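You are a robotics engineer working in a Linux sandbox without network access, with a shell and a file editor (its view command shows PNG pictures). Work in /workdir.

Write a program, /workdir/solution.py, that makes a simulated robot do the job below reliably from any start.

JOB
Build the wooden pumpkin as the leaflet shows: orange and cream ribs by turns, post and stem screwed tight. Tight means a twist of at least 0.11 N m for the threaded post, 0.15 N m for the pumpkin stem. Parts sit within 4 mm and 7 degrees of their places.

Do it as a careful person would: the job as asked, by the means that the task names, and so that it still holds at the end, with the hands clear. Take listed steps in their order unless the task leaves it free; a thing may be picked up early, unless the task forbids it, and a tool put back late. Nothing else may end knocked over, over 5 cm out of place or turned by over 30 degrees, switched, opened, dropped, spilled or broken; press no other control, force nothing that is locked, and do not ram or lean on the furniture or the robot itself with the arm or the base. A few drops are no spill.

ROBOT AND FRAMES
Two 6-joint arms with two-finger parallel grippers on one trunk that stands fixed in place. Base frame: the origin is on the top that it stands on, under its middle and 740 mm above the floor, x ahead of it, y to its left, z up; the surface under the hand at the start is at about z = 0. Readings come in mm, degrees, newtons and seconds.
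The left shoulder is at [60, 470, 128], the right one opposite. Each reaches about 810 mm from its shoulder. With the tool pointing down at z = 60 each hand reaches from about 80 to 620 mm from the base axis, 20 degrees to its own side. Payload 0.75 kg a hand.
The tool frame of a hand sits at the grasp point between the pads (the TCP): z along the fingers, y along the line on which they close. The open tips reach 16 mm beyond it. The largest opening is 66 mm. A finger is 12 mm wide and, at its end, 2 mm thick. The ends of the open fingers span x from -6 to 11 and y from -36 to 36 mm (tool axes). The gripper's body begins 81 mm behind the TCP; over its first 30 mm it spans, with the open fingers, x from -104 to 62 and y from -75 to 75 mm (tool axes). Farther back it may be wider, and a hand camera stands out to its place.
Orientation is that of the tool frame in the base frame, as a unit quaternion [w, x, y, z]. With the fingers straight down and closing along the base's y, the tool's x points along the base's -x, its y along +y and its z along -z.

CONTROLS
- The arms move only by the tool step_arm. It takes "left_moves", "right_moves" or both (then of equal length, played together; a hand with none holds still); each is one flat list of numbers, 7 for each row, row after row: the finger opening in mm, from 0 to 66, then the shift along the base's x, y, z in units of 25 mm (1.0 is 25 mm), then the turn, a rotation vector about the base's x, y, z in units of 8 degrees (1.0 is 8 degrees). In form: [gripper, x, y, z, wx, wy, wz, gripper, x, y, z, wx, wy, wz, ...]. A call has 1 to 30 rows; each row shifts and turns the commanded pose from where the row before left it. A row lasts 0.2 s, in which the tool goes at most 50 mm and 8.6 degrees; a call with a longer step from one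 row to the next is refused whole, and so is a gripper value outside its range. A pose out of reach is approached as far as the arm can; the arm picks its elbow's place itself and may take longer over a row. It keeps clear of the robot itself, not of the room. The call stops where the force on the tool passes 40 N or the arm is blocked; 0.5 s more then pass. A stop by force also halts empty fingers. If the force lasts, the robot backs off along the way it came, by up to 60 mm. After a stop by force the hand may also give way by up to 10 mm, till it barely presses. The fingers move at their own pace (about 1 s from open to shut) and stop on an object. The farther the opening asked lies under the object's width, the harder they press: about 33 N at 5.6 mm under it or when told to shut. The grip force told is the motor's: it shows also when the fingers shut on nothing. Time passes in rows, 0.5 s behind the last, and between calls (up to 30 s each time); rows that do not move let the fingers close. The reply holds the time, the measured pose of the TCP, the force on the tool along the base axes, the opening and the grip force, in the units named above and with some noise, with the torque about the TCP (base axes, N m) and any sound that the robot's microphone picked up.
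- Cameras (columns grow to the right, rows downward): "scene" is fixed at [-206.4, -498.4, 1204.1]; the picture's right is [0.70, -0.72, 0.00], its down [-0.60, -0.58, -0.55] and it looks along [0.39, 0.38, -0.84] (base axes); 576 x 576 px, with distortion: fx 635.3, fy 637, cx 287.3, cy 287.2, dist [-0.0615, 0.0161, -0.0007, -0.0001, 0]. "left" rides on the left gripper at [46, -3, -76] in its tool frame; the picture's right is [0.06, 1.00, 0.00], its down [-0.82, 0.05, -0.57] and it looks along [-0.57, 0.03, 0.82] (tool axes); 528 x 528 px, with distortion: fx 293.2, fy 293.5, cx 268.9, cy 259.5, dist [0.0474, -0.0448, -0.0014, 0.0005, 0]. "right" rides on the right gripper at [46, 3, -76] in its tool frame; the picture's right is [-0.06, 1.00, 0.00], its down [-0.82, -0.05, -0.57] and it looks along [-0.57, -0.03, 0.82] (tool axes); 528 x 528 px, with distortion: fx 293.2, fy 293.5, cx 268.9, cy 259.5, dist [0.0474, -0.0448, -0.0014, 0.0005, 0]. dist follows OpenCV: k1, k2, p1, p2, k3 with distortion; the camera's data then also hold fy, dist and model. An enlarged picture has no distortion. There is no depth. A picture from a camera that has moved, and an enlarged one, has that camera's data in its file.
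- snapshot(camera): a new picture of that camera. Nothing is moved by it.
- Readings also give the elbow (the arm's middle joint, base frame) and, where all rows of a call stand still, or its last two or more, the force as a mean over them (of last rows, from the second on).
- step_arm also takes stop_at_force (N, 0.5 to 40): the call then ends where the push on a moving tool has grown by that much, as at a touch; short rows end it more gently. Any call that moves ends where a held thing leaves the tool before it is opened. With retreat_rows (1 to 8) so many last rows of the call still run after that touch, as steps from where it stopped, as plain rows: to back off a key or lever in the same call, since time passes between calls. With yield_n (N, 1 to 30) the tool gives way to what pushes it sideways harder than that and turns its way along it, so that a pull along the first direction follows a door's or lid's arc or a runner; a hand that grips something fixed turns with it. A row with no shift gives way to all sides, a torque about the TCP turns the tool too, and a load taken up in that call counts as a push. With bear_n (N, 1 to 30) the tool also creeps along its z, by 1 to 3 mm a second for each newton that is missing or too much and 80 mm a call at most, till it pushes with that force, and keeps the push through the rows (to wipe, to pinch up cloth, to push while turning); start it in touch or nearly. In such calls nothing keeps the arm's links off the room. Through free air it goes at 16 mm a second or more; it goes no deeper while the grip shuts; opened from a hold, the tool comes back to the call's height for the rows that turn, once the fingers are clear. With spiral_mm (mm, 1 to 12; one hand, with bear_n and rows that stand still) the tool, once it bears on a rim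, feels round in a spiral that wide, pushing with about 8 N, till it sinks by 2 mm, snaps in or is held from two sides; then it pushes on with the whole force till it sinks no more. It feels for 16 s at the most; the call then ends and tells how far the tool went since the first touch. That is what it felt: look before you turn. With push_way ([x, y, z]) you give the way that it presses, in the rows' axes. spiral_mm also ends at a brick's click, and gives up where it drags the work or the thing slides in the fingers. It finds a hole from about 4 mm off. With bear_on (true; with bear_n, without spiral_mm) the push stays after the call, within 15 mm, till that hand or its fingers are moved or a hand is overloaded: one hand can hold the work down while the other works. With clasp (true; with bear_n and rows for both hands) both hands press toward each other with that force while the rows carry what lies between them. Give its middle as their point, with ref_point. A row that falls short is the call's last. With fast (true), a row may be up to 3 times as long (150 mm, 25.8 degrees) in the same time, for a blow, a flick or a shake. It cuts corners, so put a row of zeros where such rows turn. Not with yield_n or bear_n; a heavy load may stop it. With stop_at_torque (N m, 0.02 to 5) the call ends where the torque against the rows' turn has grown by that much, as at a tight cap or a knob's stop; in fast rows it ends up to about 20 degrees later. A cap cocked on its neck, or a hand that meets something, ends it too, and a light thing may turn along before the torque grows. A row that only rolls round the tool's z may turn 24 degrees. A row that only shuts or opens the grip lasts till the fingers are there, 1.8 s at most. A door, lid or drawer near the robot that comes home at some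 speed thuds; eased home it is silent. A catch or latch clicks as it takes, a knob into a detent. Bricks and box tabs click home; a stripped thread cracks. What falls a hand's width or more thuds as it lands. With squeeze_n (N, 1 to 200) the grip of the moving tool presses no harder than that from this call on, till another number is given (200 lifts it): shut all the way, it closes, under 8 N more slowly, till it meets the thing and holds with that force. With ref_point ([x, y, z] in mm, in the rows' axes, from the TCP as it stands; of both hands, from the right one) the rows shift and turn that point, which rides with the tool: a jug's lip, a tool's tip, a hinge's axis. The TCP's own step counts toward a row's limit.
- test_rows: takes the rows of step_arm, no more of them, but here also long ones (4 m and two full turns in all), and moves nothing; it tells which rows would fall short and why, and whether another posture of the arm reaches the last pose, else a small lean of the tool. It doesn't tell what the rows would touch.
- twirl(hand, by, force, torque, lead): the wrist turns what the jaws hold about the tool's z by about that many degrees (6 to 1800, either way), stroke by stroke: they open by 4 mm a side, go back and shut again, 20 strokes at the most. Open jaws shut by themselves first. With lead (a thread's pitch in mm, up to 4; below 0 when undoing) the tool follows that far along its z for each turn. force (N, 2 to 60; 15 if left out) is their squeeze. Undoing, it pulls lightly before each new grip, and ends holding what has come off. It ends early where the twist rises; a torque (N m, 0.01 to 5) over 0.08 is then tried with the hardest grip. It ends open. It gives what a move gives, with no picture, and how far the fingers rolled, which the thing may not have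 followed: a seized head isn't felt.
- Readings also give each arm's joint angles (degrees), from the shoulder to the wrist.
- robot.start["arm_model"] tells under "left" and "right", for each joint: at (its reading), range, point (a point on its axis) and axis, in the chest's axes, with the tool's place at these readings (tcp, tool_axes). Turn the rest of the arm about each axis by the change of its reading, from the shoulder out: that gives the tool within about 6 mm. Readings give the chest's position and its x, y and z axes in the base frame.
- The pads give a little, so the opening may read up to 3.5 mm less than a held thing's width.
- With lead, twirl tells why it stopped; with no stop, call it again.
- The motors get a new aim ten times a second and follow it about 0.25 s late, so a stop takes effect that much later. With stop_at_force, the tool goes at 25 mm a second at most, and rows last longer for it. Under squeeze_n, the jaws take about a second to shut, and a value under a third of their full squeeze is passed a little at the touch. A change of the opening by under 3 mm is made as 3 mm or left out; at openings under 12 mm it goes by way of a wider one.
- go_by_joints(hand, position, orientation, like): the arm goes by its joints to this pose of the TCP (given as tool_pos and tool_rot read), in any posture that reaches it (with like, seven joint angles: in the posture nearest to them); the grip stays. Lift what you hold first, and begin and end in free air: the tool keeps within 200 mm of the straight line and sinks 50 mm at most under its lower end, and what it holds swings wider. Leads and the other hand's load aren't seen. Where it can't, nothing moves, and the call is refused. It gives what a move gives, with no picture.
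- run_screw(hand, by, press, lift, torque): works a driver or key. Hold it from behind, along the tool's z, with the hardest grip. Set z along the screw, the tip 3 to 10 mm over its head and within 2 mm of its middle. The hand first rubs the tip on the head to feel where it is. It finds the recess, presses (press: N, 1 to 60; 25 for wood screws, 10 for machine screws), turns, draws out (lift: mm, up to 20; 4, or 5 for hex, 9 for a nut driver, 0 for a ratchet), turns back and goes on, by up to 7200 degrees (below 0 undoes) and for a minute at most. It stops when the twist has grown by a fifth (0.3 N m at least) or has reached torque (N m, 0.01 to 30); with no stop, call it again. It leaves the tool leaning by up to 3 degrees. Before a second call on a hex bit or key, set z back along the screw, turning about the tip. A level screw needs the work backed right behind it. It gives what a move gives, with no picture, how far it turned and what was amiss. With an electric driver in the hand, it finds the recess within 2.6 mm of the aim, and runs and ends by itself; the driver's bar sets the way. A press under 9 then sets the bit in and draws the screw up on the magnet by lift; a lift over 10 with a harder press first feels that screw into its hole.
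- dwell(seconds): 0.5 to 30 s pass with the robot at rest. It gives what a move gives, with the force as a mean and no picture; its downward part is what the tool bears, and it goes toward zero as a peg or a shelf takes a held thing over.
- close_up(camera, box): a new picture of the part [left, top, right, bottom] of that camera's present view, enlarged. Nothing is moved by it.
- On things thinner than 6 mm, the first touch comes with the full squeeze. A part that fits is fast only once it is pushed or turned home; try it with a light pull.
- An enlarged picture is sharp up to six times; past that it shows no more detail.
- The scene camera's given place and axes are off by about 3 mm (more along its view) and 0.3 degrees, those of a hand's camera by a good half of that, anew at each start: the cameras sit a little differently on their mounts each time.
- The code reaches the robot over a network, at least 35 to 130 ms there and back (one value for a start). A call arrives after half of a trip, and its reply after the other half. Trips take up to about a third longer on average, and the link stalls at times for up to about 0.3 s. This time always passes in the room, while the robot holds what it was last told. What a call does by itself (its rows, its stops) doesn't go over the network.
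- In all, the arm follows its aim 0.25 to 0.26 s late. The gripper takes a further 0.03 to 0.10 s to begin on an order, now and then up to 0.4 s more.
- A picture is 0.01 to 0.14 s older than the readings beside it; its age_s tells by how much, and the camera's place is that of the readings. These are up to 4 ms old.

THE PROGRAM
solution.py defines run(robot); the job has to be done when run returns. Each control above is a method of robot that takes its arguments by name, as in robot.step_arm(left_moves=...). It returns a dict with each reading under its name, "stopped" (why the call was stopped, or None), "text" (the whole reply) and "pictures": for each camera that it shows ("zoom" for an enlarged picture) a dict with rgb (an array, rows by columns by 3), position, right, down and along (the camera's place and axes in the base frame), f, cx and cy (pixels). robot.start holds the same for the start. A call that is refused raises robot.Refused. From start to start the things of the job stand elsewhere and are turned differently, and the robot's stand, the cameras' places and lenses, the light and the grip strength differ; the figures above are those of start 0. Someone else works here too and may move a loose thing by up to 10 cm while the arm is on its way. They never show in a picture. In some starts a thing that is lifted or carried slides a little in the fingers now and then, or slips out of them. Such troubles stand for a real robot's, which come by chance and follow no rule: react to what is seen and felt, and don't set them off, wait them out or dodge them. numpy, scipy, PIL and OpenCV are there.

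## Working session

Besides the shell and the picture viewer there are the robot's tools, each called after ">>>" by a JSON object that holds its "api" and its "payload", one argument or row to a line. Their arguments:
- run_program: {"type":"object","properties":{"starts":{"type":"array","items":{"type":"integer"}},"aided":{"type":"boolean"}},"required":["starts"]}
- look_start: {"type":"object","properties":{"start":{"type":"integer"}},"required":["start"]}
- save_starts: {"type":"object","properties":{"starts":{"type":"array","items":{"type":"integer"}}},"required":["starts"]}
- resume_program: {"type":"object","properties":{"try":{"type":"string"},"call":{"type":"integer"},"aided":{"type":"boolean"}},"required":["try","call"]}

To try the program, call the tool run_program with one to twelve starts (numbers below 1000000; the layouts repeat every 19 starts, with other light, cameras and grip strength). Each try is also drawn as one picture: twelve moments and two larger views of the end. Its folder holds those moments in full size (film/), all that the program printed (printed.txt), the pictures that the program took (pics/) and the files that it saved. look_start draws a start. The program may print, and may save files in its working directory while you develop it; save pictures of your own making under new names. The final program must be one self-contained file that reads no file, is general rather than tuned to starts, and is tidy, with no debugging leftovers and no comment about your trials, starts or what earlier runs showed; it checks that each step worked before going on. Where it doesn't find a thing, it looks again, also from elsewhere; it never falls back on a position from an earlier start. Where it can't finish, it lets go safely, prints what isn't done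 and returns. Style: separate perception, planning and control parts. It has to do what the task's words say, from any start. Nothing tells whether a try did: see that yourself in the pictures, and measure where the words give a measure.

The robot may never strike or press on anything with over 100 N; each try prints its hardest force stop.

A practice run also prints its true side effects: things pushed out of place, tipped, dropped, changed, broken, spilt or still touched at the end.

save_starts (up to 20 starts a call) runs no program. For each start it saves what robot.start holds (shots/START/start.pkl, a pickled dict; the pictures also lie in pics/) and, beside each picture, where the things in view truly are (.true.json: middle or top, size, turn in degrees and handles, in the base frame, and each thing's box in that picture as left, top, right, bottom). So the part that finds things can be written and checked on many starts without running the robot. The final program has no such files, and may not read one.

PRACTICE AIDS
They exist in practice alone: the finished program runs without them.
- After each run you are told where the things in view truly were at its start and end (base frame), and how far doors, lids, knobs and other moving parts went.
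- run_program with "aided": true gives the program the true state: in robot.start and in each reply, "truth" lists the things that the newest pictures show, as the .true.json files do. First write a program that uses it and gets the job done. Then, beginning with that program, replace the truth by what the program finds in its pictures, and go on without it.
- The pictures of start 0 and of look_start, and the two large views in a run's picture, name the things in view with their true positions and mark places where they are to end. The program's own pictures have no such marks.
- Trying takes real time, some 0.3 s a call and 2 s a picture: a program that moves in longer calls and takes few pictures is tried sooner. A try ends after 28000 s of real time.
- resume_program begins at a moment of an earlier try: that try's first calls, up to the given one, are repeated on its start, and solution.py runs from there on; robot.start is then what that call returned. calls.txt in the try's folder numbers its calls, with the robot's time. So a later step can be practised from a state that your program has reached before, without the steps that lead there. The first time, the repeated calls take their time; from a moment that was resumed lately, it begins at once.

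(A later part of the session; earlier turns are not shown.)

```bash
cd /workdir && cat src/h_planning.py src/i_control.py
```

```text
# =====================================================================================
# Planning: clear paths, viewpoints and grasps
# =====================================================================================

OPEN = 66.0
LEVERS = np.array([8.0, 8.0, 7.0, 3.5, 4.5, 2.0])
UPPER_ARM = np.array([(0, 0, z, 42) for z in (70, 120, 170, 220, 265)] + [(25, 0, 295, 42)], float)
FOREARM = np.array([(0, 0, 0, 46), (0, 0, 50, 42), (0, 0, 100, 36), (0, 0, 145, 36), (0, 0, 190, 40),
                    (0, 0, 240, 46), (0, 0, 295, 50)], float)
PALM = np.array([(0, 0, -170, 40), (0, 0, -135, 36), (48, 0, -80, 16), (-48, 0, -125, 16), (-79, 0, -112, 30),
                 *((x, y, -100, 21) for x in (-11, 11) for y in (-36, -12, 12, 36))], float)
FINGER = np.array([(side * (5.5 + 0.28 * depth - radius), radius, 16 - depth, radius)
                   for depth, radius in ((1.5, 1.5), (6, 2.1), (11, 2.9), (17, 3.9), (24, 5), (33, 6.5), (44, 8.5),
                                         (57, 11), (76, 19)) for side in (-1, 0, 1)])


def hand_balls(opening):
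    """The gripper as balls (x, y, z, radius) in the tool frame."""
    finger = FINGER + [0, opening / 2, 0, 0]
    return np.r_[PALM, finger, finger * [1, -1, 1, 1]]


def placed(balls, places):
    """The balls in each of these poses."""
    middles = balls[:, :3] @ np.swapaxes(places[..., :3, :3], -1, -2) + places[..., None, :3, 3]
    return np.concatenate([middles, np.broadcast_to(balls[:, 3:], middles.shape[:-1] + (1,))], -1)


def arm_balls(chain, joints, opening):
    links = chain.links(joints)
    return np.concatenate([placed(UPPER_ARM, links[..., 1, :, :]), placed(FOREARM, links[..., 2, :, :]),
                           placed(hand_balls(opening), links[..., 5, :, :])], -2)


def gaps(balls, others):
    """The least gap between each set of balls and the other set, or the other sets one by one."""
    squares = ((balls[..., :3] ** 2).sum(-1)[..., None] + (others[..., :3] ** 2).sum(-1)[..., None, :]
               - 2 * balls[..., :3] @ np.swapaxes(others[..., :3], -1, -2))
    return (np.sqrt(np.maximum(squares, 0)) - balls[..., 3:] - others[..., None, :, 3]).min((-1, -2))


def travel_length(joints):
    """About how far the hand goes when the joints change by so much."""
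    return length(joints * LEVERS)


def between(start, goal, step):
    count = int(travel_length(goal - start) / step) + 2
    return start + np.linspace(0, 1, count)[:, None] * (goal - start)


class Space:
    """The room that an arm has among some bodies and the other arm's balls, with the points of its load."""
    FAR, MARGIN = 40.0, 22.0
    TABLE_WIDTH, TABLE_DEPTH, SIDE_HEIGHT, FLOOR = 590.0, 740.0, 230.0, -4.0

    def __init__(self, chain, opening, bodies, others, load=np.zeros((0, 3))):
        self.chain, self.opening, self.others = chain, opening, others
        self.load = np.c_[load, np.ones(len(load))]
        self.bodies = [(body.shape, inverse(body.world()), carry(body.world(), body.shape.middle)) for body in bodies]

    def clearance(self, joints):
        joints = np.atleast_2d(joints)
        balls = np.concatenate([arm_balls(self.chain, joints, self.opening), placed(self.load, self.chain.tool(joints))], 1)
        upper, balls = balls[:, :len(UPPER_ARM)], balls[:, len(UPPER_ARM):]
        x, y, z, radius = np.moveaxis(balls, -1, 0)
        sides = np.maximum(self.TABLE_WIDTH - np.abs(y), z - self.SIDE_HEIGHT)
        room = np.minimum(np.min([z - self.FLOOR, self.TABLE_DEPTH - x, sides], 0) - radius, self.FAR)
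        for shape, into, middle in self.bodies:
            near = length(balls[..., :3] - middle) - radius - shape.radius < room
            if near.any():
                room[near] = np.minimum(room[near], shape.distance(carry(into, balls[near, :3])) - radius[near])
        room = np.minimum(room.min(1), gaps(balls[:, len(FOREARM):], upper))
        return np.minimum(room, gaps(balls, self.others)) if len(self.others) else room

    def path(self, start, goal, random):
        """Postures from start to goal that keep clear, less so near cramped ends; None if none are found."""
        ends = np.array([start, goal])
        end_room = self.clearance(ends) - 2

        def clear(one, other):
            for joints in (between(one, other, 45.0), between(one, other, 8.0)):
                need = (end_room + 0.12 * travel_length(joints[:, None] - ends)).min(1)
                if (self.clearance(joints) < np.minimum(need, self.MARGIN)).any():
                    return False
            return True

        corners = [start, goal] if clear(start, goal) else self._explore(start, goal, clear, random)
        if corners is None:
            return None
        for _ in range(30 if len(corners) > 2 else 0):
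            dense = [joints for pair in zip(corners, corners[1:]) for joints in between(*pair, 60.0)[:-1]] + [goal]
            one, other = sorted(random.integers(len(dense), size=2))
            if other > one + 1 and clear(dense[one], dense[other]):
                corners = dense[:one + 1] + dense[other:]
        return np.concatenate([between(*pair, 4.0)[:-1] for pair in zip(corners, corners[1:])] + [[goal]])

    def _explore(self, start, goal, clear, random):
        """Grow trees of clear moves from both ends till they meet."""
        trees = [[(start, None)], [(goal, None)]]

        def nearest(tree, joints):
            return tree[np.argmin(travel_length(np.array([node[0] for node in tree]) - joints))]

        def branch(node):
            return [] if node is None else [node[0]] + branch(node[1])

        for count in range(900):
            tree, other = trees[count % 2], trees[1 - count % 2]
            aim = tree[random.integers(len(tree))][0] + random.normal(size=6) * random.choice([15, 50, 120]) / LEVERS
            aim = np.clip(aim + random.random() * np.array([0, -14, 5, 0, 9, 0]), self.chain.low, self.chain.high)
            parent = nearest(tree, aim)
            if clear(parent[0], aim):
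                tree.append((aim, parent))
                meeting = nearest(other, aim)
                if clear(aim, meeting[0]):
                    corners = branch(tree[-1])[::-1] + branch(meeting)
                    return corners[::-1] if count % 2 else corners
        return None


def straight(chain, start, goal):
    """Postures that take the tool along the straight line between two poses."""
    twist = to_twist(inverse(start) @ goal)
    parts = np.linspace(0, 1, int(length(twist) / 2) + 2)
    return chain.solve(np.array([start @ from_twist(part * twist) for part in parts]))


def strain(chain, joints):
    """A cost that grows toward the joints' limits and is infinite beyond them."""
    room = chain.room(joints)
    return np.where(room < 0, np.inf, (np.maximum(18 - room, 0) / 10) ** 2)


def viewpoints(chain, mount, target, distances, elevations, rolls=(0,)):
    """The postures in which the hand's camera has the target just beyond the open fingers, and the tool's poses."""
    tools = np.array([
        shift(*target) @ turn(z=heading) @ turn(y=90 + elevation) @ turn(z=roll) @ shift(z=-distance) @ turn(y=12)
        @ shift(*-mount[:3, 3]) for heading in range(0, 360, 15) for elevation in elevations
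        for distance in distances for roll in rolls])
    joints = chain.solve(tools)
    reached = chain.room(joints) > 3
    return joints[reached], tools[reached]


def opening_for(grasp):
    return min(OPEN, grasp.width + 20)


Hold = namedtuple("Hold", "cost grasp place joints")
BACK_OFF = shift(z=-42)


def holds(chain, kind, grasps, places, rise):
    """For each grasp, the ways that an arm can hold a part at one of the places, come there and lift it; best first."""
    places = np.array([place @ spin for place in places for spin in kind.turns])
    tools = places[None] @ np.array([grasp.place for grasp in grasps])[:, None]
    joints = chain.solve(np.array([tools, tools @ BACK_OFF, shift(z=rise) @ tools]))
    costs = strain(chain, joints).mean(0) + (joints[0, ..., 5] / 130) ** 2 + (joints[0, ..., 3] / 100) ** 2
    costs[np.abs(joints - joints[0]).max((0, -1)) > 45] = np.inf
    return [[Hold(costs[g, p], grasp, places[p], joints[:, g, p]) for p in np.argsort(costs[g]) if costs[g, p] < np.inf]
            for g, grasp in enumerate(grasps)]


def clear_hold(choices, chain, bodies, least=2.5):
    """The best of some holds, all with one grasp, in which the hand touches nothing; a close call costs more."""
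    if not choices:
        return None
    space = Space(chain, opening_for(choices[0].grasp), bodies, ())
    room = space.clearance(np.concatenate([hold.joints[:2] for hold in choices])).reshape(-1, 2).min(1)
    return min((hold._replace(cost=hold.cost + max(0, 9 - gap) / 4) for hold, gap in zip(choices, room) if gap > least),
               key=first, default=None)


def leave_room(given, taken):
    """Whether two hands can hold a part by these grasps, come there and leave."""
    hands = [placed(hand_balls(opening_for(grasp)), np.array([grasp.place, grasp.place @ BACK_OFF])).reshape(-1, 4)
             for grasp in (given, taken)]
    return gaps(*hands) > 3


def meetings(giver, given, taker, taken, random):
    """Postures in which two arms hold one part by the grasps `given` and `taken`, and drawn back; best first."""
    places = np.tile(np.eye(4), (6000, 1, 1))
    places[:, :3, :3] = Rotation.random(len(places), random_state=random).as_matrix()
    places[:, :3, 3] = random.uniform((260, -120, 260), (430, 120, 380), (len(places), 3))
    places = places @ inverse(taken.place)
    giving, taking = (chain.solve(np.array([places @ grasp.place, places @ grasp.place @ BACK_OFF @ BACK_OFF]))
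                      for chain, grasp in ((giver, given), (taker, taken)))
    costs = sum(strain(chain, joints).sum(0) + (joints[0, :, 3:] ** 2 / [100 ** 2, 200 ** 2, 130 ** 2]).sum(1)
                + np.where(np.abs(joints[1] - joints[0]).max(1) > 45, np.inf, 0)
                for chain, joints in ((giver, giving), (taker, taking)))
    return [(giving[:, k], taking[:, k]) for k in np.argsort(costs)[:60] if costs[k] < np.inf]


def parking_postures(chain, eye, count=3):
    """Raised postures that hide little of the table from an eye; each shows most of what the ones before hide."""
    postures = np.array([(chain.outward * swing, lean, 68 - lean, 0, 100, 0)
                         for swing in (0, 25, 50, 75) for lean in (-40, -15, 5)], float)
    points = np.concatenate([ground_spots((330, 0), (230, 460), 25) + height * UP for height in (0, 120)])
    weights = 1 + 4 * (length(points[:, :2] - (240, -30)) < 150)
    hidden = np.array([Blockers(balls=arm_balls(chain, joints, OPEN)).hide(points, eye) for joints in postures])
    chosen, unseen = [], np.ones(len(points), bool)
    for _ in range(count):
        costs = hidden @ (weights * (unseen + 0.05)) + 3 * np.abs(np.abs(postures[:, 0]) - 25) / 25
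        chosen.append(next(k for k in np.argsort(costs) if k not in chosen))
        unseen &= hidden[chosen[-1]]
    return postures[chosen]


# =====================================================================================
# Control
# =====================================================================================

class Trouble(Exception):
    """A step did not work."""


class Arm:
    """Moves one arm. Poses and postures are true ones; the joints' play is taken up ahead of each move."""
    USUAL_PLAY = np.array([0.25, 0.5, 0.3, 0.05, 0.05, 0.2])
    SAG = np.array([0, 0.14, 0.13, 0.5, 0.5, 0])
    SHIFTS = np.mgrid[-1:1.01:0.2, -1:1.01:0.2, -1:1.01:0.2].reshape(3, -1).T
    ROWS, ROW_MM, ROW_DEGREES = 30, 34.0, 7.0

    def __init__(self, robot, side):
        self.robot, self.side, start = robot, side, robot.start
        self.nominal = Chain(start["arm_model"][side], np.array(start["chest position"]))
        mount = inverse(self._read_pose(start)) @ picture_pose(start["pictures"][side])
        self.calibration = Calibration(self.nominal, mount)
        self.chain, self.tool, self.fix = self.calibration.chain, Frame(np.eye(4)), np.eye(4)
        self.pads, self.eye = Frame(np.eye(4), self.tool), Frame(np.eye(4), self.tool)
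        self.part = self.grasp = None
        self.opening, self.most_play = OPEN, self.USUAL_PLAY
        self._note(start)
        self._rebase()

    def _read_pose(self, reply):
        w, x, y, z = reply[f"{self.side}_tool_rot"]
        return pose(Rotation.from_quat([x, y, z, w]).as_matrix(), reply[f"{self.side}_tool_pos"])

    def _note(self, reply):
        self.gap, self.force = reply[f"{self.side}_opening"], np.array(reply[f"{self.side}_ft_force"])
        self.read = self.nominal.solve(self._read_pose(reply))
        self.refresh()

    def _rebase(self):
        """Guess the robot's command, which was set anew, from the readings."""
        self.command, self.in_step = self.read - self.SAG * self.chain.loads(self.read), False
        self.wanted, self.play, self.owed = self.read, np.zeros(6), np.zeros(6)

    def fall_in_step(self):
        """Make the guessed command the robot's own, so that single joints can be moved alone. Needs free air."""
        if not self.in_step:
            self._rebase()
            tool = self.nominal.tool(self.command)
            try:
                self._note(self.robot.go_by_joints(
                    hand=self.side, position=tool[:3, 3].tolist(), like=np.insert(self.command, 2, 0).tolist(),
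                    orientation=np.roll(Rotation.from_matrix(tool[:3, :3]).as_quat(), 1).tolist()))
                self.in_step = True
            except self.robot.Refused:
                pass

    def refresh(self):
        self.joints = self.calibration.true(self.read)
        self.tool.local, self.eye.local = self.fix @ self.chain.tool(self.joints), self.calibration.mount

    def keep_fit(self):
        """Keep what a fit has found of the tool's pose, for the moves nearby."""
        self.fix = self.tool.local @ inverse(self.chain.tool(self.joints))

    def balls(self):
        balls = arm_balls(self.chain, self.joints, self.gap)
        return placed(balls, self.fix)

    def follow(self, path, room=None, pace=1.0):
        """Go through a dense row of postures, slowly at its ends and where there is little room."""
        tools = self.chain.tool(path)
        turns = Rotation.from_matrix(tools[1:, :3, :3] @ np.swapaxes(tools[:-1, :3, :3], 1, 2)).magnitude() / DEG
        steps = np.maximum(length(np.diff(tools[:, :3, 3], axis=0)), turns * self.ROW_MM / self.ROW_DEGREES) + 1e-6
        gone = np.cumsum(steps) - steps / 2
        speeds = np.minimum(pace * self.ROW_MM, 4 + 0.6 * np.minimum(gone, steps.sum() - gone))
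        if room is not None:
            speeds = np.minimum(speeds, np.maximum(6, 1.1 * minimum_filter1d(room, 15)[1:]))
        times = np.r_[0, np.cumsum(steps / speeds)]
        moments = np.linspace(0, times[-1], int(times[-1]) + 2)[1:]
        postures = self.calibration.read(np.array([np.interp(moments, times, joint) for joint in path.T]).T)
        self.ease()
        for group in np.array_split(postures, 1 + len(postures) // self.ROWS):
            self._play([self._row(posture) for posture in group] + [self._row(group[-1])])

    def _row(self, wanted):
        play = np.clip(self.play + 6 * (wanted - self.wanted), -self.most_play, self.most_play)
        command = self.command + wanted - self.wanted + play - self.play
        self.wanted, self.play = wanted, play
        return self._row_to(command)

    def _row_to(self, command):
        before, after = self.nominal.tool([self.command, command])
        self.command = command
        spin = Rotation.from_matrix(after[:3, :3] @ before[:3, :3].T).as_rotvec() / DEG
        return [self.opening, *(after[:3, 3] - before[:3, 3]) / 25, *spin / 8]

    def _play(self, rows):
        try:
            reply = self.robot.step_arm(**{f"{self.side}_moves": [float(value) for row in rows for value in row]})
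        except self.robot.Refused as refusal:
            self._rebase()
            raise Trouble(f"the {self.side} arm refused a move: {refusal}") from None
        self._note(reply)
        short = any("out of reach" in key for key in reply)
        if reply["stopped"] or short:
            self._rebase()
        if self.part and not self.holding():
            raise Trouble(f"the {self.part.name} slipped out of the {self.side} hand")
        if reply["stopped"] or short:
            raise Trouble(f"the {self.side} arm stopped: {reply['stopped'] or 'out of reach'}")
        return reply

    def holding(self):
        return self.gap > self.grasp.width - max(3.5, 0.3 * self.grasp.width)

    def grip(self, opening):
        if opening != self.opening:
            self.opening = opening
            self._play([[opening, 0, 0, 0, 0, 0, 0]])

    def take(self, part, grasp):
        """Shut the fingers on a part, which rides on the hand from then on."""
        self.grip(0.0)
        self.grasp = grasp
        if not self.holding() or self.gap > grasp.width + 3:
            self.grip(opening_for(grasp))
            raise Trouble(f"the {self.side} hand missed the {part.name}")
        self.part, self.pads.local = part, np.eye(4)
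        part.frame.parent, part.frame.local = self.pads, inverse(grasp.place)

    def let_go(self):
        self.part = None
        self.grip(opening_for(self.grasp))

    def in_hand(self):
        """The pose of the held part in the tool frame."""
        return self.pads.local @ self.part.frame.local

    def slide(self, place, pace=0.4):
        """Take the tool straight to a pose."""
        path = straight(self.chain, self.chain.tool(self.joints), inverse(self.fix) @ place)
        if self.chain.room(path).min() < min(self.chain.room(path[0]), -2.5) or np.abs(np.diff(path, axis=0)).max() > 20:
            raise Trouble(f"the {self.side} arm can't go straight there")
        self.follow(path, pace=pace)

    def _joint_slopes(self):
        """How far the commanded joints turn for each mm that the command shifts."""
        start = self.nominal.tool(self.command)
        return self.nominal.solve(np.array([shift(*way) @ start for way in np.eye(3)])) - self.command

    def _point_slopes(self, point):
        """How far a point of the tool goes for each degree of each joint."""
        links = self.chain.links(self.joints)
        return np.cross(self.chain.axes(links), carry(links[5], point) - links[:, :3, 3]) * DEG

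    def _shift_command(self, by):
        self.command = self.nominal.solve(shift(*by) @ self.nominal.tool(self.command))
        self._play([[self.opening, *by / 25, 0, 0, 0], [self.opening] + [0] * 6])
        self.wanted = self.read

    def creep(self, step, point=(0, 0, 0), free=False):
        """Shift a point of the tool by a few mm, by that shift of the command which gets it there despite the play.

        What a blocked tool fails to do is owed, and makes it press. In `free` air the step tells how large the play is.
        """
        joint_slopes, point_slopes, by = self._joint_slopes(), self._point_slopes(point), np.array(step, float)
        for span in (10, 2):
            shifts = by + span * self.SHIFTS
            strains = self.play + shifts @ joint_slopes
            moves = strains - np.clip(strains, -self.most_play, self.most_play)
            best = np.argmin(length(moves @ point_slopes - step) ** 2 + 0.004 * length(shifts - step) ** 2)
            by = shifts[best]
        before, swing = self.read, (strains[best] - moves[best] - self.play) / self.most_play
        self.play = strains[best] - moves[best]
        self._shift_command(by)
        short = moves[best] - (self.read - before)
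        blocked = not free and (self.read - before) @ point_slopes @ step < 0.5 * length(step) ** 2
        self.owed = (self.owed + short) * blocked
        if free:
            self.play = self.play / self.most_play
            self.most_play = np.clip(self.most_play + 0.5 * short * swing / (swing ** 2 + 2), 0.03, 1.0)
            self.play = self.play * self.most_play

    def overtravel(self):
        """How many mm lower the tool would be if nothing held it up."""
        return -self.owed @ self._point_slopes((0, 0, 0))[:, 2]

    def touch_down(self, most=6.0):
        """Go on along the fingers till their tips rest lightly on something."""
        for _ in range(int(most / 1.5)):
            self.creep(1.5 * self.tool.world()[:3, 2])
            if self.overtravel() > 2:
                break
        self.ease()

    def ease(self):
        """Take most of the pressure off."""
        by, strain = -0.5 * self.owed @ self._point_slopes((0, 0, 0)), self.play + self.owed
        self.owed, self.wanted = np.zeros(6), self.read
        if length(by) > 1.5:
            self.play = np.clip(strain + by @ self._joint_slopes(), -self.most_play, self.most_play)
            self._shift_command(by)

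    def roll(self, to, step=20.0):
        """Turn the last joint alone to an angle. Gives the torque that it then bears, friction included."""
        count = int(abs(to - self.command[5]) / step) + 1
        commands = [np.r_[self.command[:5], angle] for angle in np.linspace(self.command[5], to, count + 1)[1:]]
        reply = self._play([[self.opening, 0, 0, 0, *self._row_to(command)[4:]] for command in commands])
        return -self.tool.world()[:3, 2] @ reply[f"{self.side}_ft_torque"]

    def glide(self, goal, point=(0, 0, 0), within=0.6, stride=3.0, free=True):
        """Take a point of the tool to a goal nearby, in small steps that keep to the straight line."""
        start = carry(self.tool.world(), point)
        count = int(length(goal - start) / stride) + 1
        for part in [*np.arange(1, count) / count, *np.ones(6)]:
            miss = start + part * (goal - start) - carry(self.tool.world(), point)
            if part == 1 and length(miss * [1, 1, 0.5]) < within:
                return
            self.creep(miss * min(1, 1.5 * stride / length(miss)), point, free)

    def settle(self, place, point=(0, 0, 0), within=0.6):
        """Bring the tool to a pose nearby, most precisely at one of its points."""
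        off = to_twist(inverse(self.tool.world()) @ place)
        if length(off[3:]) > 1.3 or length(off[:3]) > 12:
            self.slide(place, pace=0.25)
        self.glide(carry(place, point), point, within, stride=6.0)
```

```bash
cd /workdir && cat src/j_eyes.py src/k_cell.py
```

```text
# =====================================================================================
# Perception: keeping the world in line with what the cameras show
# =====================================================================================

class Camera:
    """The scene camera, or the one on an arm."""

    def __init__(self, robot, name, arm=None):
        picture = robot.start["pictures"][name]
        self.robot, self.name = robot, name
        self.frame = arm.eye if arm else Frame(picture_pose(picture))
        self.lens = View(picture, self.frame, np.zeros(3) if arm else None)

    def faces(self, point):
        return self.lens.contains(self.lens.project(point))

    def view(self, points=None, margin=12.0):
        """A new picture: the whole one, or an enlarged one of these points."""
        if points is None:
            picture = self.robot.snapshot(camera=self.name)["pictures"][self.name]
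        else:
            size = self.lens.size[0]
            pixels = np.clip(self.lens.project(points), 0, size)
            half = np.ptp(pixels, axis=0).max() / 2 + margin * self.lens.scale(points.mean(0))
            half = np.clip(half, size / 12, size / 2 - 1)
            middle = np.clip((pixels.min(0) + pixels.max(0)) / 2, half, size - half)
            box = np.r_[middle - half, middle + half].tolist()
            picture = self.robot.close_up(camera=self.name, box=box)["pictures"]["zoom"]
        return View(picture, self.frame, self.lens.table_colour)


class Eyes:
    """Finds things and measures their poses, and with them those of the hands."""
    HAND_SLACK = (1.5, 1.5, 1.5, 0.5, 0.5, 0.5)
    SCENE_SLACK = (0.5, 0.5, 2, 0.1, 0.1, 0.05)
    PAD_SLACK = (3, 1, 3, 1, 4, 1)
    SEATED_SLACK = (0.3, 0.3, 0.5, 1, 1, 1)
    LOOSE_SLACK = (4, 4, 4, 5, 5, 5)
    TABLE = (330, 0), (330, 560)

    def __init__(self, robot, world, arms):
        self.world, self.arms = world, arms
        self.scene = Camera(robot, "scene")
        self.cameras = {arm: Camera(robot, arm.side, arm) for arm in arms}

    def balls(self):
        return np.concatenate([arm.balls() for arm in self.arms])

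    def holder(self, thing):
        return next((arm for arm in self.arms if arm.pads is thing.frame.parent), None)

    def fit(self, views, things, reach=4.0, loose=()):
        """Fit things, the hands that hold or see them and the scene camera to the views."""
        slacks = {}
        for thing in things:
            holder, spin = self.holder(thing), np.array([1, 1, 1, 1, 1, not thing.kind.round])
            if holder:
                slacks.update({holder.pads: self.PAD_SLACK, holder.tool: self.HAND_SLACK})
            elif thing in loose:
                slacks[thing.frame] = self.LOOSE_SLACK * spin
            elif thing.frame.parent:
                thing.frame.local = upright(thing.frame.local)
                slacks[thing.frame] = self.SEATED_SLACK * spin
            else:
                steep = np.abs(thing.world()[2, :3]) > 0.9
                slacks[thing.frame] = np.r_[reach * ~steep, 2 * reach * steep]
        for view in views:
            if view.frame.parent:
                slacks[view.frame.parent] = self.HAND_SLACK
            elif len(views) > 1:
                slacks[view.frame] = self.SCENE_SLACK
        fit = Fit(views, [body for thing in things for body in thing.bodies], slacks,
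                  Blockers(self.world.bodies(), self.balls()), reach)
        for arm in self.arms:
            arm.keep_fit()
        return fit

    def undo(self, fit):
        fit.undo()
        for arm in self.arms:
            arm.keep_fit()

    def searcher(self, view, thing):
        """A search for a thing, with what it bears, where the view shows nothing else that is known."""
        group = self.world.group(thing)
        others = self.world.bodies(without=group)
        return Search(view, thing.frame, [member.body for member in group], view.covered(others, self.balls()),
                      view.covered([body for body in others if body.material]))

    def search(self, view, thing, area):
        """Scores and poses of a thing on the table, best first."""
        step, rests = np.clip(thing.body.shape.radius / 5, 4, 12), thing.kind.rests
        if len(self.world.group(thing)) > 1:
            rests = spun(rests[0], 12)
        return self.searcher(view, thing).on_ground(rests, ground_spots(*area, step), step) or [(0.0, None)]

    def in_sight(self, thing):
        """Whether the scene camera should see most of a thing and what it bears."""
        group = self.world.group(thing)
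        points = np.concatenate([thinned(member.points(), 20) for member in group])
        return Blockers(self.world.bodies(without=group), self.balls()).hide(points, self.scene.lens.eye()).mean() < 0.3

    def measure(self, view, thing):
        """Fit a thing on the table, with what it bears, to a view. Tells how well it shows there, up to 1."""
        group = self.world.group(thing)
        fit = self.fit([view], group, reach=9)
        if thing.kind.slots and len(group) == 1 and fit.support(thing.body, rims=True) < 0.5:
            by = slot_bearing(view, thing.world(), *thing.kind.slots)
            thing.frame.put(thing.world() @ turn(z=wrap(by, 360 / thing.kind.slots[2])))
            fit = self.fit([view], group, reach=3)
        return np.mean([max(fit.support(member.body), fit.support(member.body, rims=True))
                        + 0.1 * fit.support(member.body, rims=True) for member in group])

    def confirm(self, camera, thing, places):
        """Put a thing at that one of some poses close together which shows best; say whether any shows."""
        group, results = self.world.group(thing), []
        starts = [member.frame.local for member in group]
        thing.frame.put(places[0])
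        view = camera.view(np.concatenate([member.points() for member in group]), margin=25)
        for place in places:
            thing.frame.put(place)
            results.append((self.measure(view, thing), [member.frame.local for member in group]))
            for member, start in zip(group, starts):
                member.frame.local = start
        support, found = max(results, key=first)
        if support > 0.45:
            for member, local in zip(group, found):
                member.frame.local = local
        return support > 0.45

    def find(self, camera, area=TABLE):
        """Look for the missing things in one picture. Those that show best are taken first."""
        view, missing = camera.view(), self.world.missing
        scores = {thing: self.search(view, thing, area)[0][0] + thing.body.shape.radius / 200 for thing in missing}
        for thing in sorted(missing, key=scores.get, reverse=True):
            found = self.search(view, thing, area)
            best, middle = found[0][0], thing.body.shape.middle
            if best > 0.2:
                missing.remove(thing)
                places = [place for score, place in found if score > 0.7 * best
                          and length(carry(place, middle) - carry(found[0][1], middle)) < 30]
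                if not self.confirm(camera, thing, distinct(places)):
                    missing.append(thing)

    def note_leaflet(self):
        view = self.scene.view()
        outline = find_leaflet(view, view.covered(balls=self.balls()))
        if outline is not None:
            self.world.add_leaflet(outline)

    def sight_base(self, arm):
        """Calibrate an arm by where the base shows its camera to be; say whether the base shows."""
        camera, base = self.cameras[arm], self.world.base
        view = camera.view()
        if not camera.lens.table_colour.any():
            view.table_colour = camera.lens.table_colour = view.find_table_colour()
        view.frame = Frame(arm.eye.world())
        search = Search(view, base.frame, [base.body], view.covered(balls=self.balls()))
        _, place = polish([search], base.world(), (16, 16, 0, 0, 0, 0))
        place = place @ turn(z=wrap(slot_bearing(view, place, *BASE_KIND.slots), 45))
        view.frame.put(base.world() @ inverse(place) @ view.frame.world())
        blockers = Blockers(self.world.bodies(), placed(self.balls(), view.frame.world() @ inverse(arm.eye.world())))
        for reach in (10, 3):
            fit = Fit([view], base.bodies, {view.frame: (25, 25, 25, 6, 6, 6)}, blockers, reach)
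        if min(fit.support(base.body), fit.support(base.body, rims=True)) < 0.55:
            return False
        arm.calibration.learn(arm.read, view.frame.world(), np.linalg.inv(fit.information))
        arm.refresh()
        return True

    def aim_scene(self):
        """Correct the scene camera by the base."""
        base = self.world.base
        view = self.scene.view(base.points(), margin=30)
        fit = Fit([view], base.bodies, {view.frame: (3, 3, 5, 0.3, 0.3, 0.3)},
                  Blockers(self.world.bodies(), self.balls()), reach=12)
        if fit.support(base.body) < 0.5:
            fit.undo()

    def look_at(self, arm, part):
        """Measure a part, and what it stands in, from the arm's camera; say whether it shows where it should."""
        carrier = self.world.carrier(part)
        things, points = self.world.group(carrier), np.r_[part.points(), carrier.points()]
        loose = [part] if tilt(part.world()) > 3 and part is carrier else []
        views = [camera.view(points) for camera in [self.cameras[arm]] + [self.scene] * len(loose)]
        for reach in (4, 9):
            fit = self.fit(views, things, reach, loose)
            if fit.support(part.body, views[0]) > 0.55 - 0.01 * reach:
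                return True
            self.undo(fit)
        return False

    def gauge(self, part, onto, target, loose=()):
        """Measure a part against the thing that takes it, near the point `target`, with all the cameras."""
        things = list(dict.fromkeys([part, *self.world.group(self.world.carrier(onto))]))
        points = np.r_[part.points(), target + 45 * np.r_[np.eye(3)[:2], -np.eye(3)[:2]]]
        views = [camera.view(points) for camera in (self.scene, *self.cameras.values()) if camera.faces(target)]
        fit = self.fit(views, things, 5, loose)
        if fit.support(part.body) < 0.7 and self.holder(part):
            support, pads = fit.support(part.body), self.holder(part).pads
            before = pads.local
            self.trace_slip(views, part)
            fit = self.fit(views, things, 5)
            if fit.support(part.body) < support:
                pads.local = before
                fit = self.fit(views, things, 2)
        return fit

    def trace_slip(self, views, part):
        """Search for how a held part has slid and turned between the pads."""
        pads, pivot = self.holder(part).pads, inverse(part.frame.local)
        searches = [self.searcher(view, part) for view in views]
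        starts = [pads.world() @ turn(y=angle) @ part.frame.local for angle in (0, -15, 15)]
        _, place = max((polish(searches, start, (4, 0, 4, 0, 5, 0), pivot) for start in starts), key=first)
        pads.put(place @ pivot)


# =====================================================================================
# Control: the two arms among the things
# =====================================================================================

class Cell:
    """Moves the arms clear of all things and of each other, and takes them where they can see."""
    LOOKOUTS = (230, 130), (430, 130), (430, 380), (210, 330)

    def __init__(self, robot):
        self.arms = [Arm(robot, side) for side in ("left", "right")]
        self.world = World([arm.chain.shoulder for arm in self.arms])
        self.eyes = Eyes(robot, self.world, self.arms)
        self.parks = {arm: parking_postures(arm.chain, self.eyes.scene.lens.eye()) for arm in self.arms}
        self.random = np.random.default_rng(0)

    def other(self, arm):
        return self.arms[1 - self.arms.index(arm)]

    def space(self, arm, others=None):
        load = carry(arm.in_hand(), arm.part.kind.points) if arm.part else np.zeros((0, 3))
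        return Space(arm.chain, arm.gap, self.world.bodies(without=[arm.part]),
                     self.other(arm).balls() if others is None else others, load)

    def go(self, arm, goal):
        """Take an arm to a posture if there is a clear way; say whether there is."""
        arm.fall_in_step()
        if travel_length(goal - arm.joints) < 15:
            return True
        space = self.space(arm)
        path = space.path(arm.joints, goal, self.random)
        if path is not None:
            arm.fix = np.eye(4)
            arm.follow(path, space.clearance(path))
        return path is not None

    def park(self, arm, choice=0):
        """Take an arm up and out to its side."""
        if not any(self.go(arm, goal) for goal in np.roll(self.parks[arm], -choice, 0)):
            raise Trouble(f"the {arm.side} arm finds no clear way")

    def travel(self, arm, goal):
        """Take an arm to a posture. The other one, if it is empty, makes way."""
        other = self.other(arm)
        if other.part or gaps(arm_balls(arm.chain, goal, arm.gap), other.balls()) > Space.MARGIN:
            if self.go(arm, goal):
                return
        if not other.part:
            self.park(other)
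            if self.go(arm, goal):
                return
        raise Trouble(f"the {arm.side} arm finds no clear way")

    def vantages(self, arm, points, near, others=None, facing=None, distances=(180, 230, 300)):
        """Postures from which the arm's camera sees the points, best first.

        They should be `near` a posture, clear of the balls `others`, and look a way that `facing` rates highly.
        """
        target, mount = points.mean(0), arm.calibration.mount
        joints, tools = viewpoints(arm.chain, mount, target, distances, (20, 35, 50, 65, 80))
        room = self.space(arm, others).clearance(joints) if len(joints) else np.zeros(0)
        joints, eyes = joints[room > 25], (tools @ mount)[room > 25, :3, 3]
        blockers = Blockers(self.world.bodies(), self.other(arm).balls())
        scores = np.array([1 - blockers.hide(points, eye).mean() for eye in eyes]) * (230 / length(eyes - target)) ** 0.5
        if facing is not None:
            scores *= 0.3 + facing(unit(target - eyes))
        return joints[np.argsort(travel_length(joints - near) / 4000 + strain(arm.chain, joints) / 30 - scores)]

    def survey(self):
        """Find the things on the table, and learn how the arms and cameras truly stand."""
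        for arm in self.arms:
            self.park(arm)
        self.eyes.note_leaflet()
        self.search_by_scene()
        if self.world.base in self.world.missing:
            raise Trouble("the base is not to be seen")
        for arm in self.arms:
            self.calibrate(arm)
        self.eyes.aim_scene()
        self.take_stock()

    def calibrate(self, arm, wanted=6):
        """Look at the base in postures that differ much."""
        base = self.world.base
        joints, tools = viewpoints(arm.chain, arm.calibration.mount, base.world()[:3, 3], (240, 290),
                                   (45, 60, 75), (-60, 0, 60))
        good = (self.space(arm).clearance(joints) > 35) & (arm.chain.room(joints) > 8)
        joints, steepness = joints[good], -(tools @ arm.calibration.mount)[good, 2, 2]
        merits, apart = steepness - length(joints[:, 3:]) / 1000, np.full(len(joints), np.inf)
        arm.calibration.sightings.clear()
        for _ in range(2 * wanted):
            goal = joints[np.argmax(merits)]
            self.travel(arm, goal)
            if self.eyes.sight_base(arm) and len(arm.calibration.sightings) == wanted:
                return self.park(arm)
            merits = apart = np.minimum(apart, length((joints - goal) * [2, 2, 2, 1, 1.5, 0.6]))
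        raise Trouble(f"the {arm.side} hand's camera does not show the base")

    def take_stock(self):
        """See that the things on the table are still where they were, and look for those that are not."""
        world, eyes = self.world, self.eyes
        for thing in world.standing():
            if thing not in world.missing and eyes.in_sight(thing) and not eyes.confirm(eyes.scene, thing, [thing.world()]):
                world.lose(thing)
        self.search_by_scene()
        self.search_by_hands()

    def search_by_scene(self):
        """Look for missing things with the scene camera, and with the arms out of its way in several postures."""
        for choice in range(3):
            if self.world.missing:
                for arm in self.arms:
                    self.park(arm, choice)
                self.eyes.find(self.eyes.scene)

    def search_by_hands(self):
        for (x, y), arm in itertools.product(self.LOOKOUTS, self.arms):
            if self.world.missing and not arm.part:
                middle = np.array([x, y * arm.chain.outward])
                for joints in self.vantages(arm, ground_spots(middle, (80, 80), 40), arm.joints, distances=(340, 400),
                                            facing=lambda ways: ways[:, 2] ** 4)[:1]:
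                    arm.grip(OPEN)
                    self.travel(arm, joints)
                    self.eyes.find(self.eyes.cameras[arm], (middle, (190, 190)))
```

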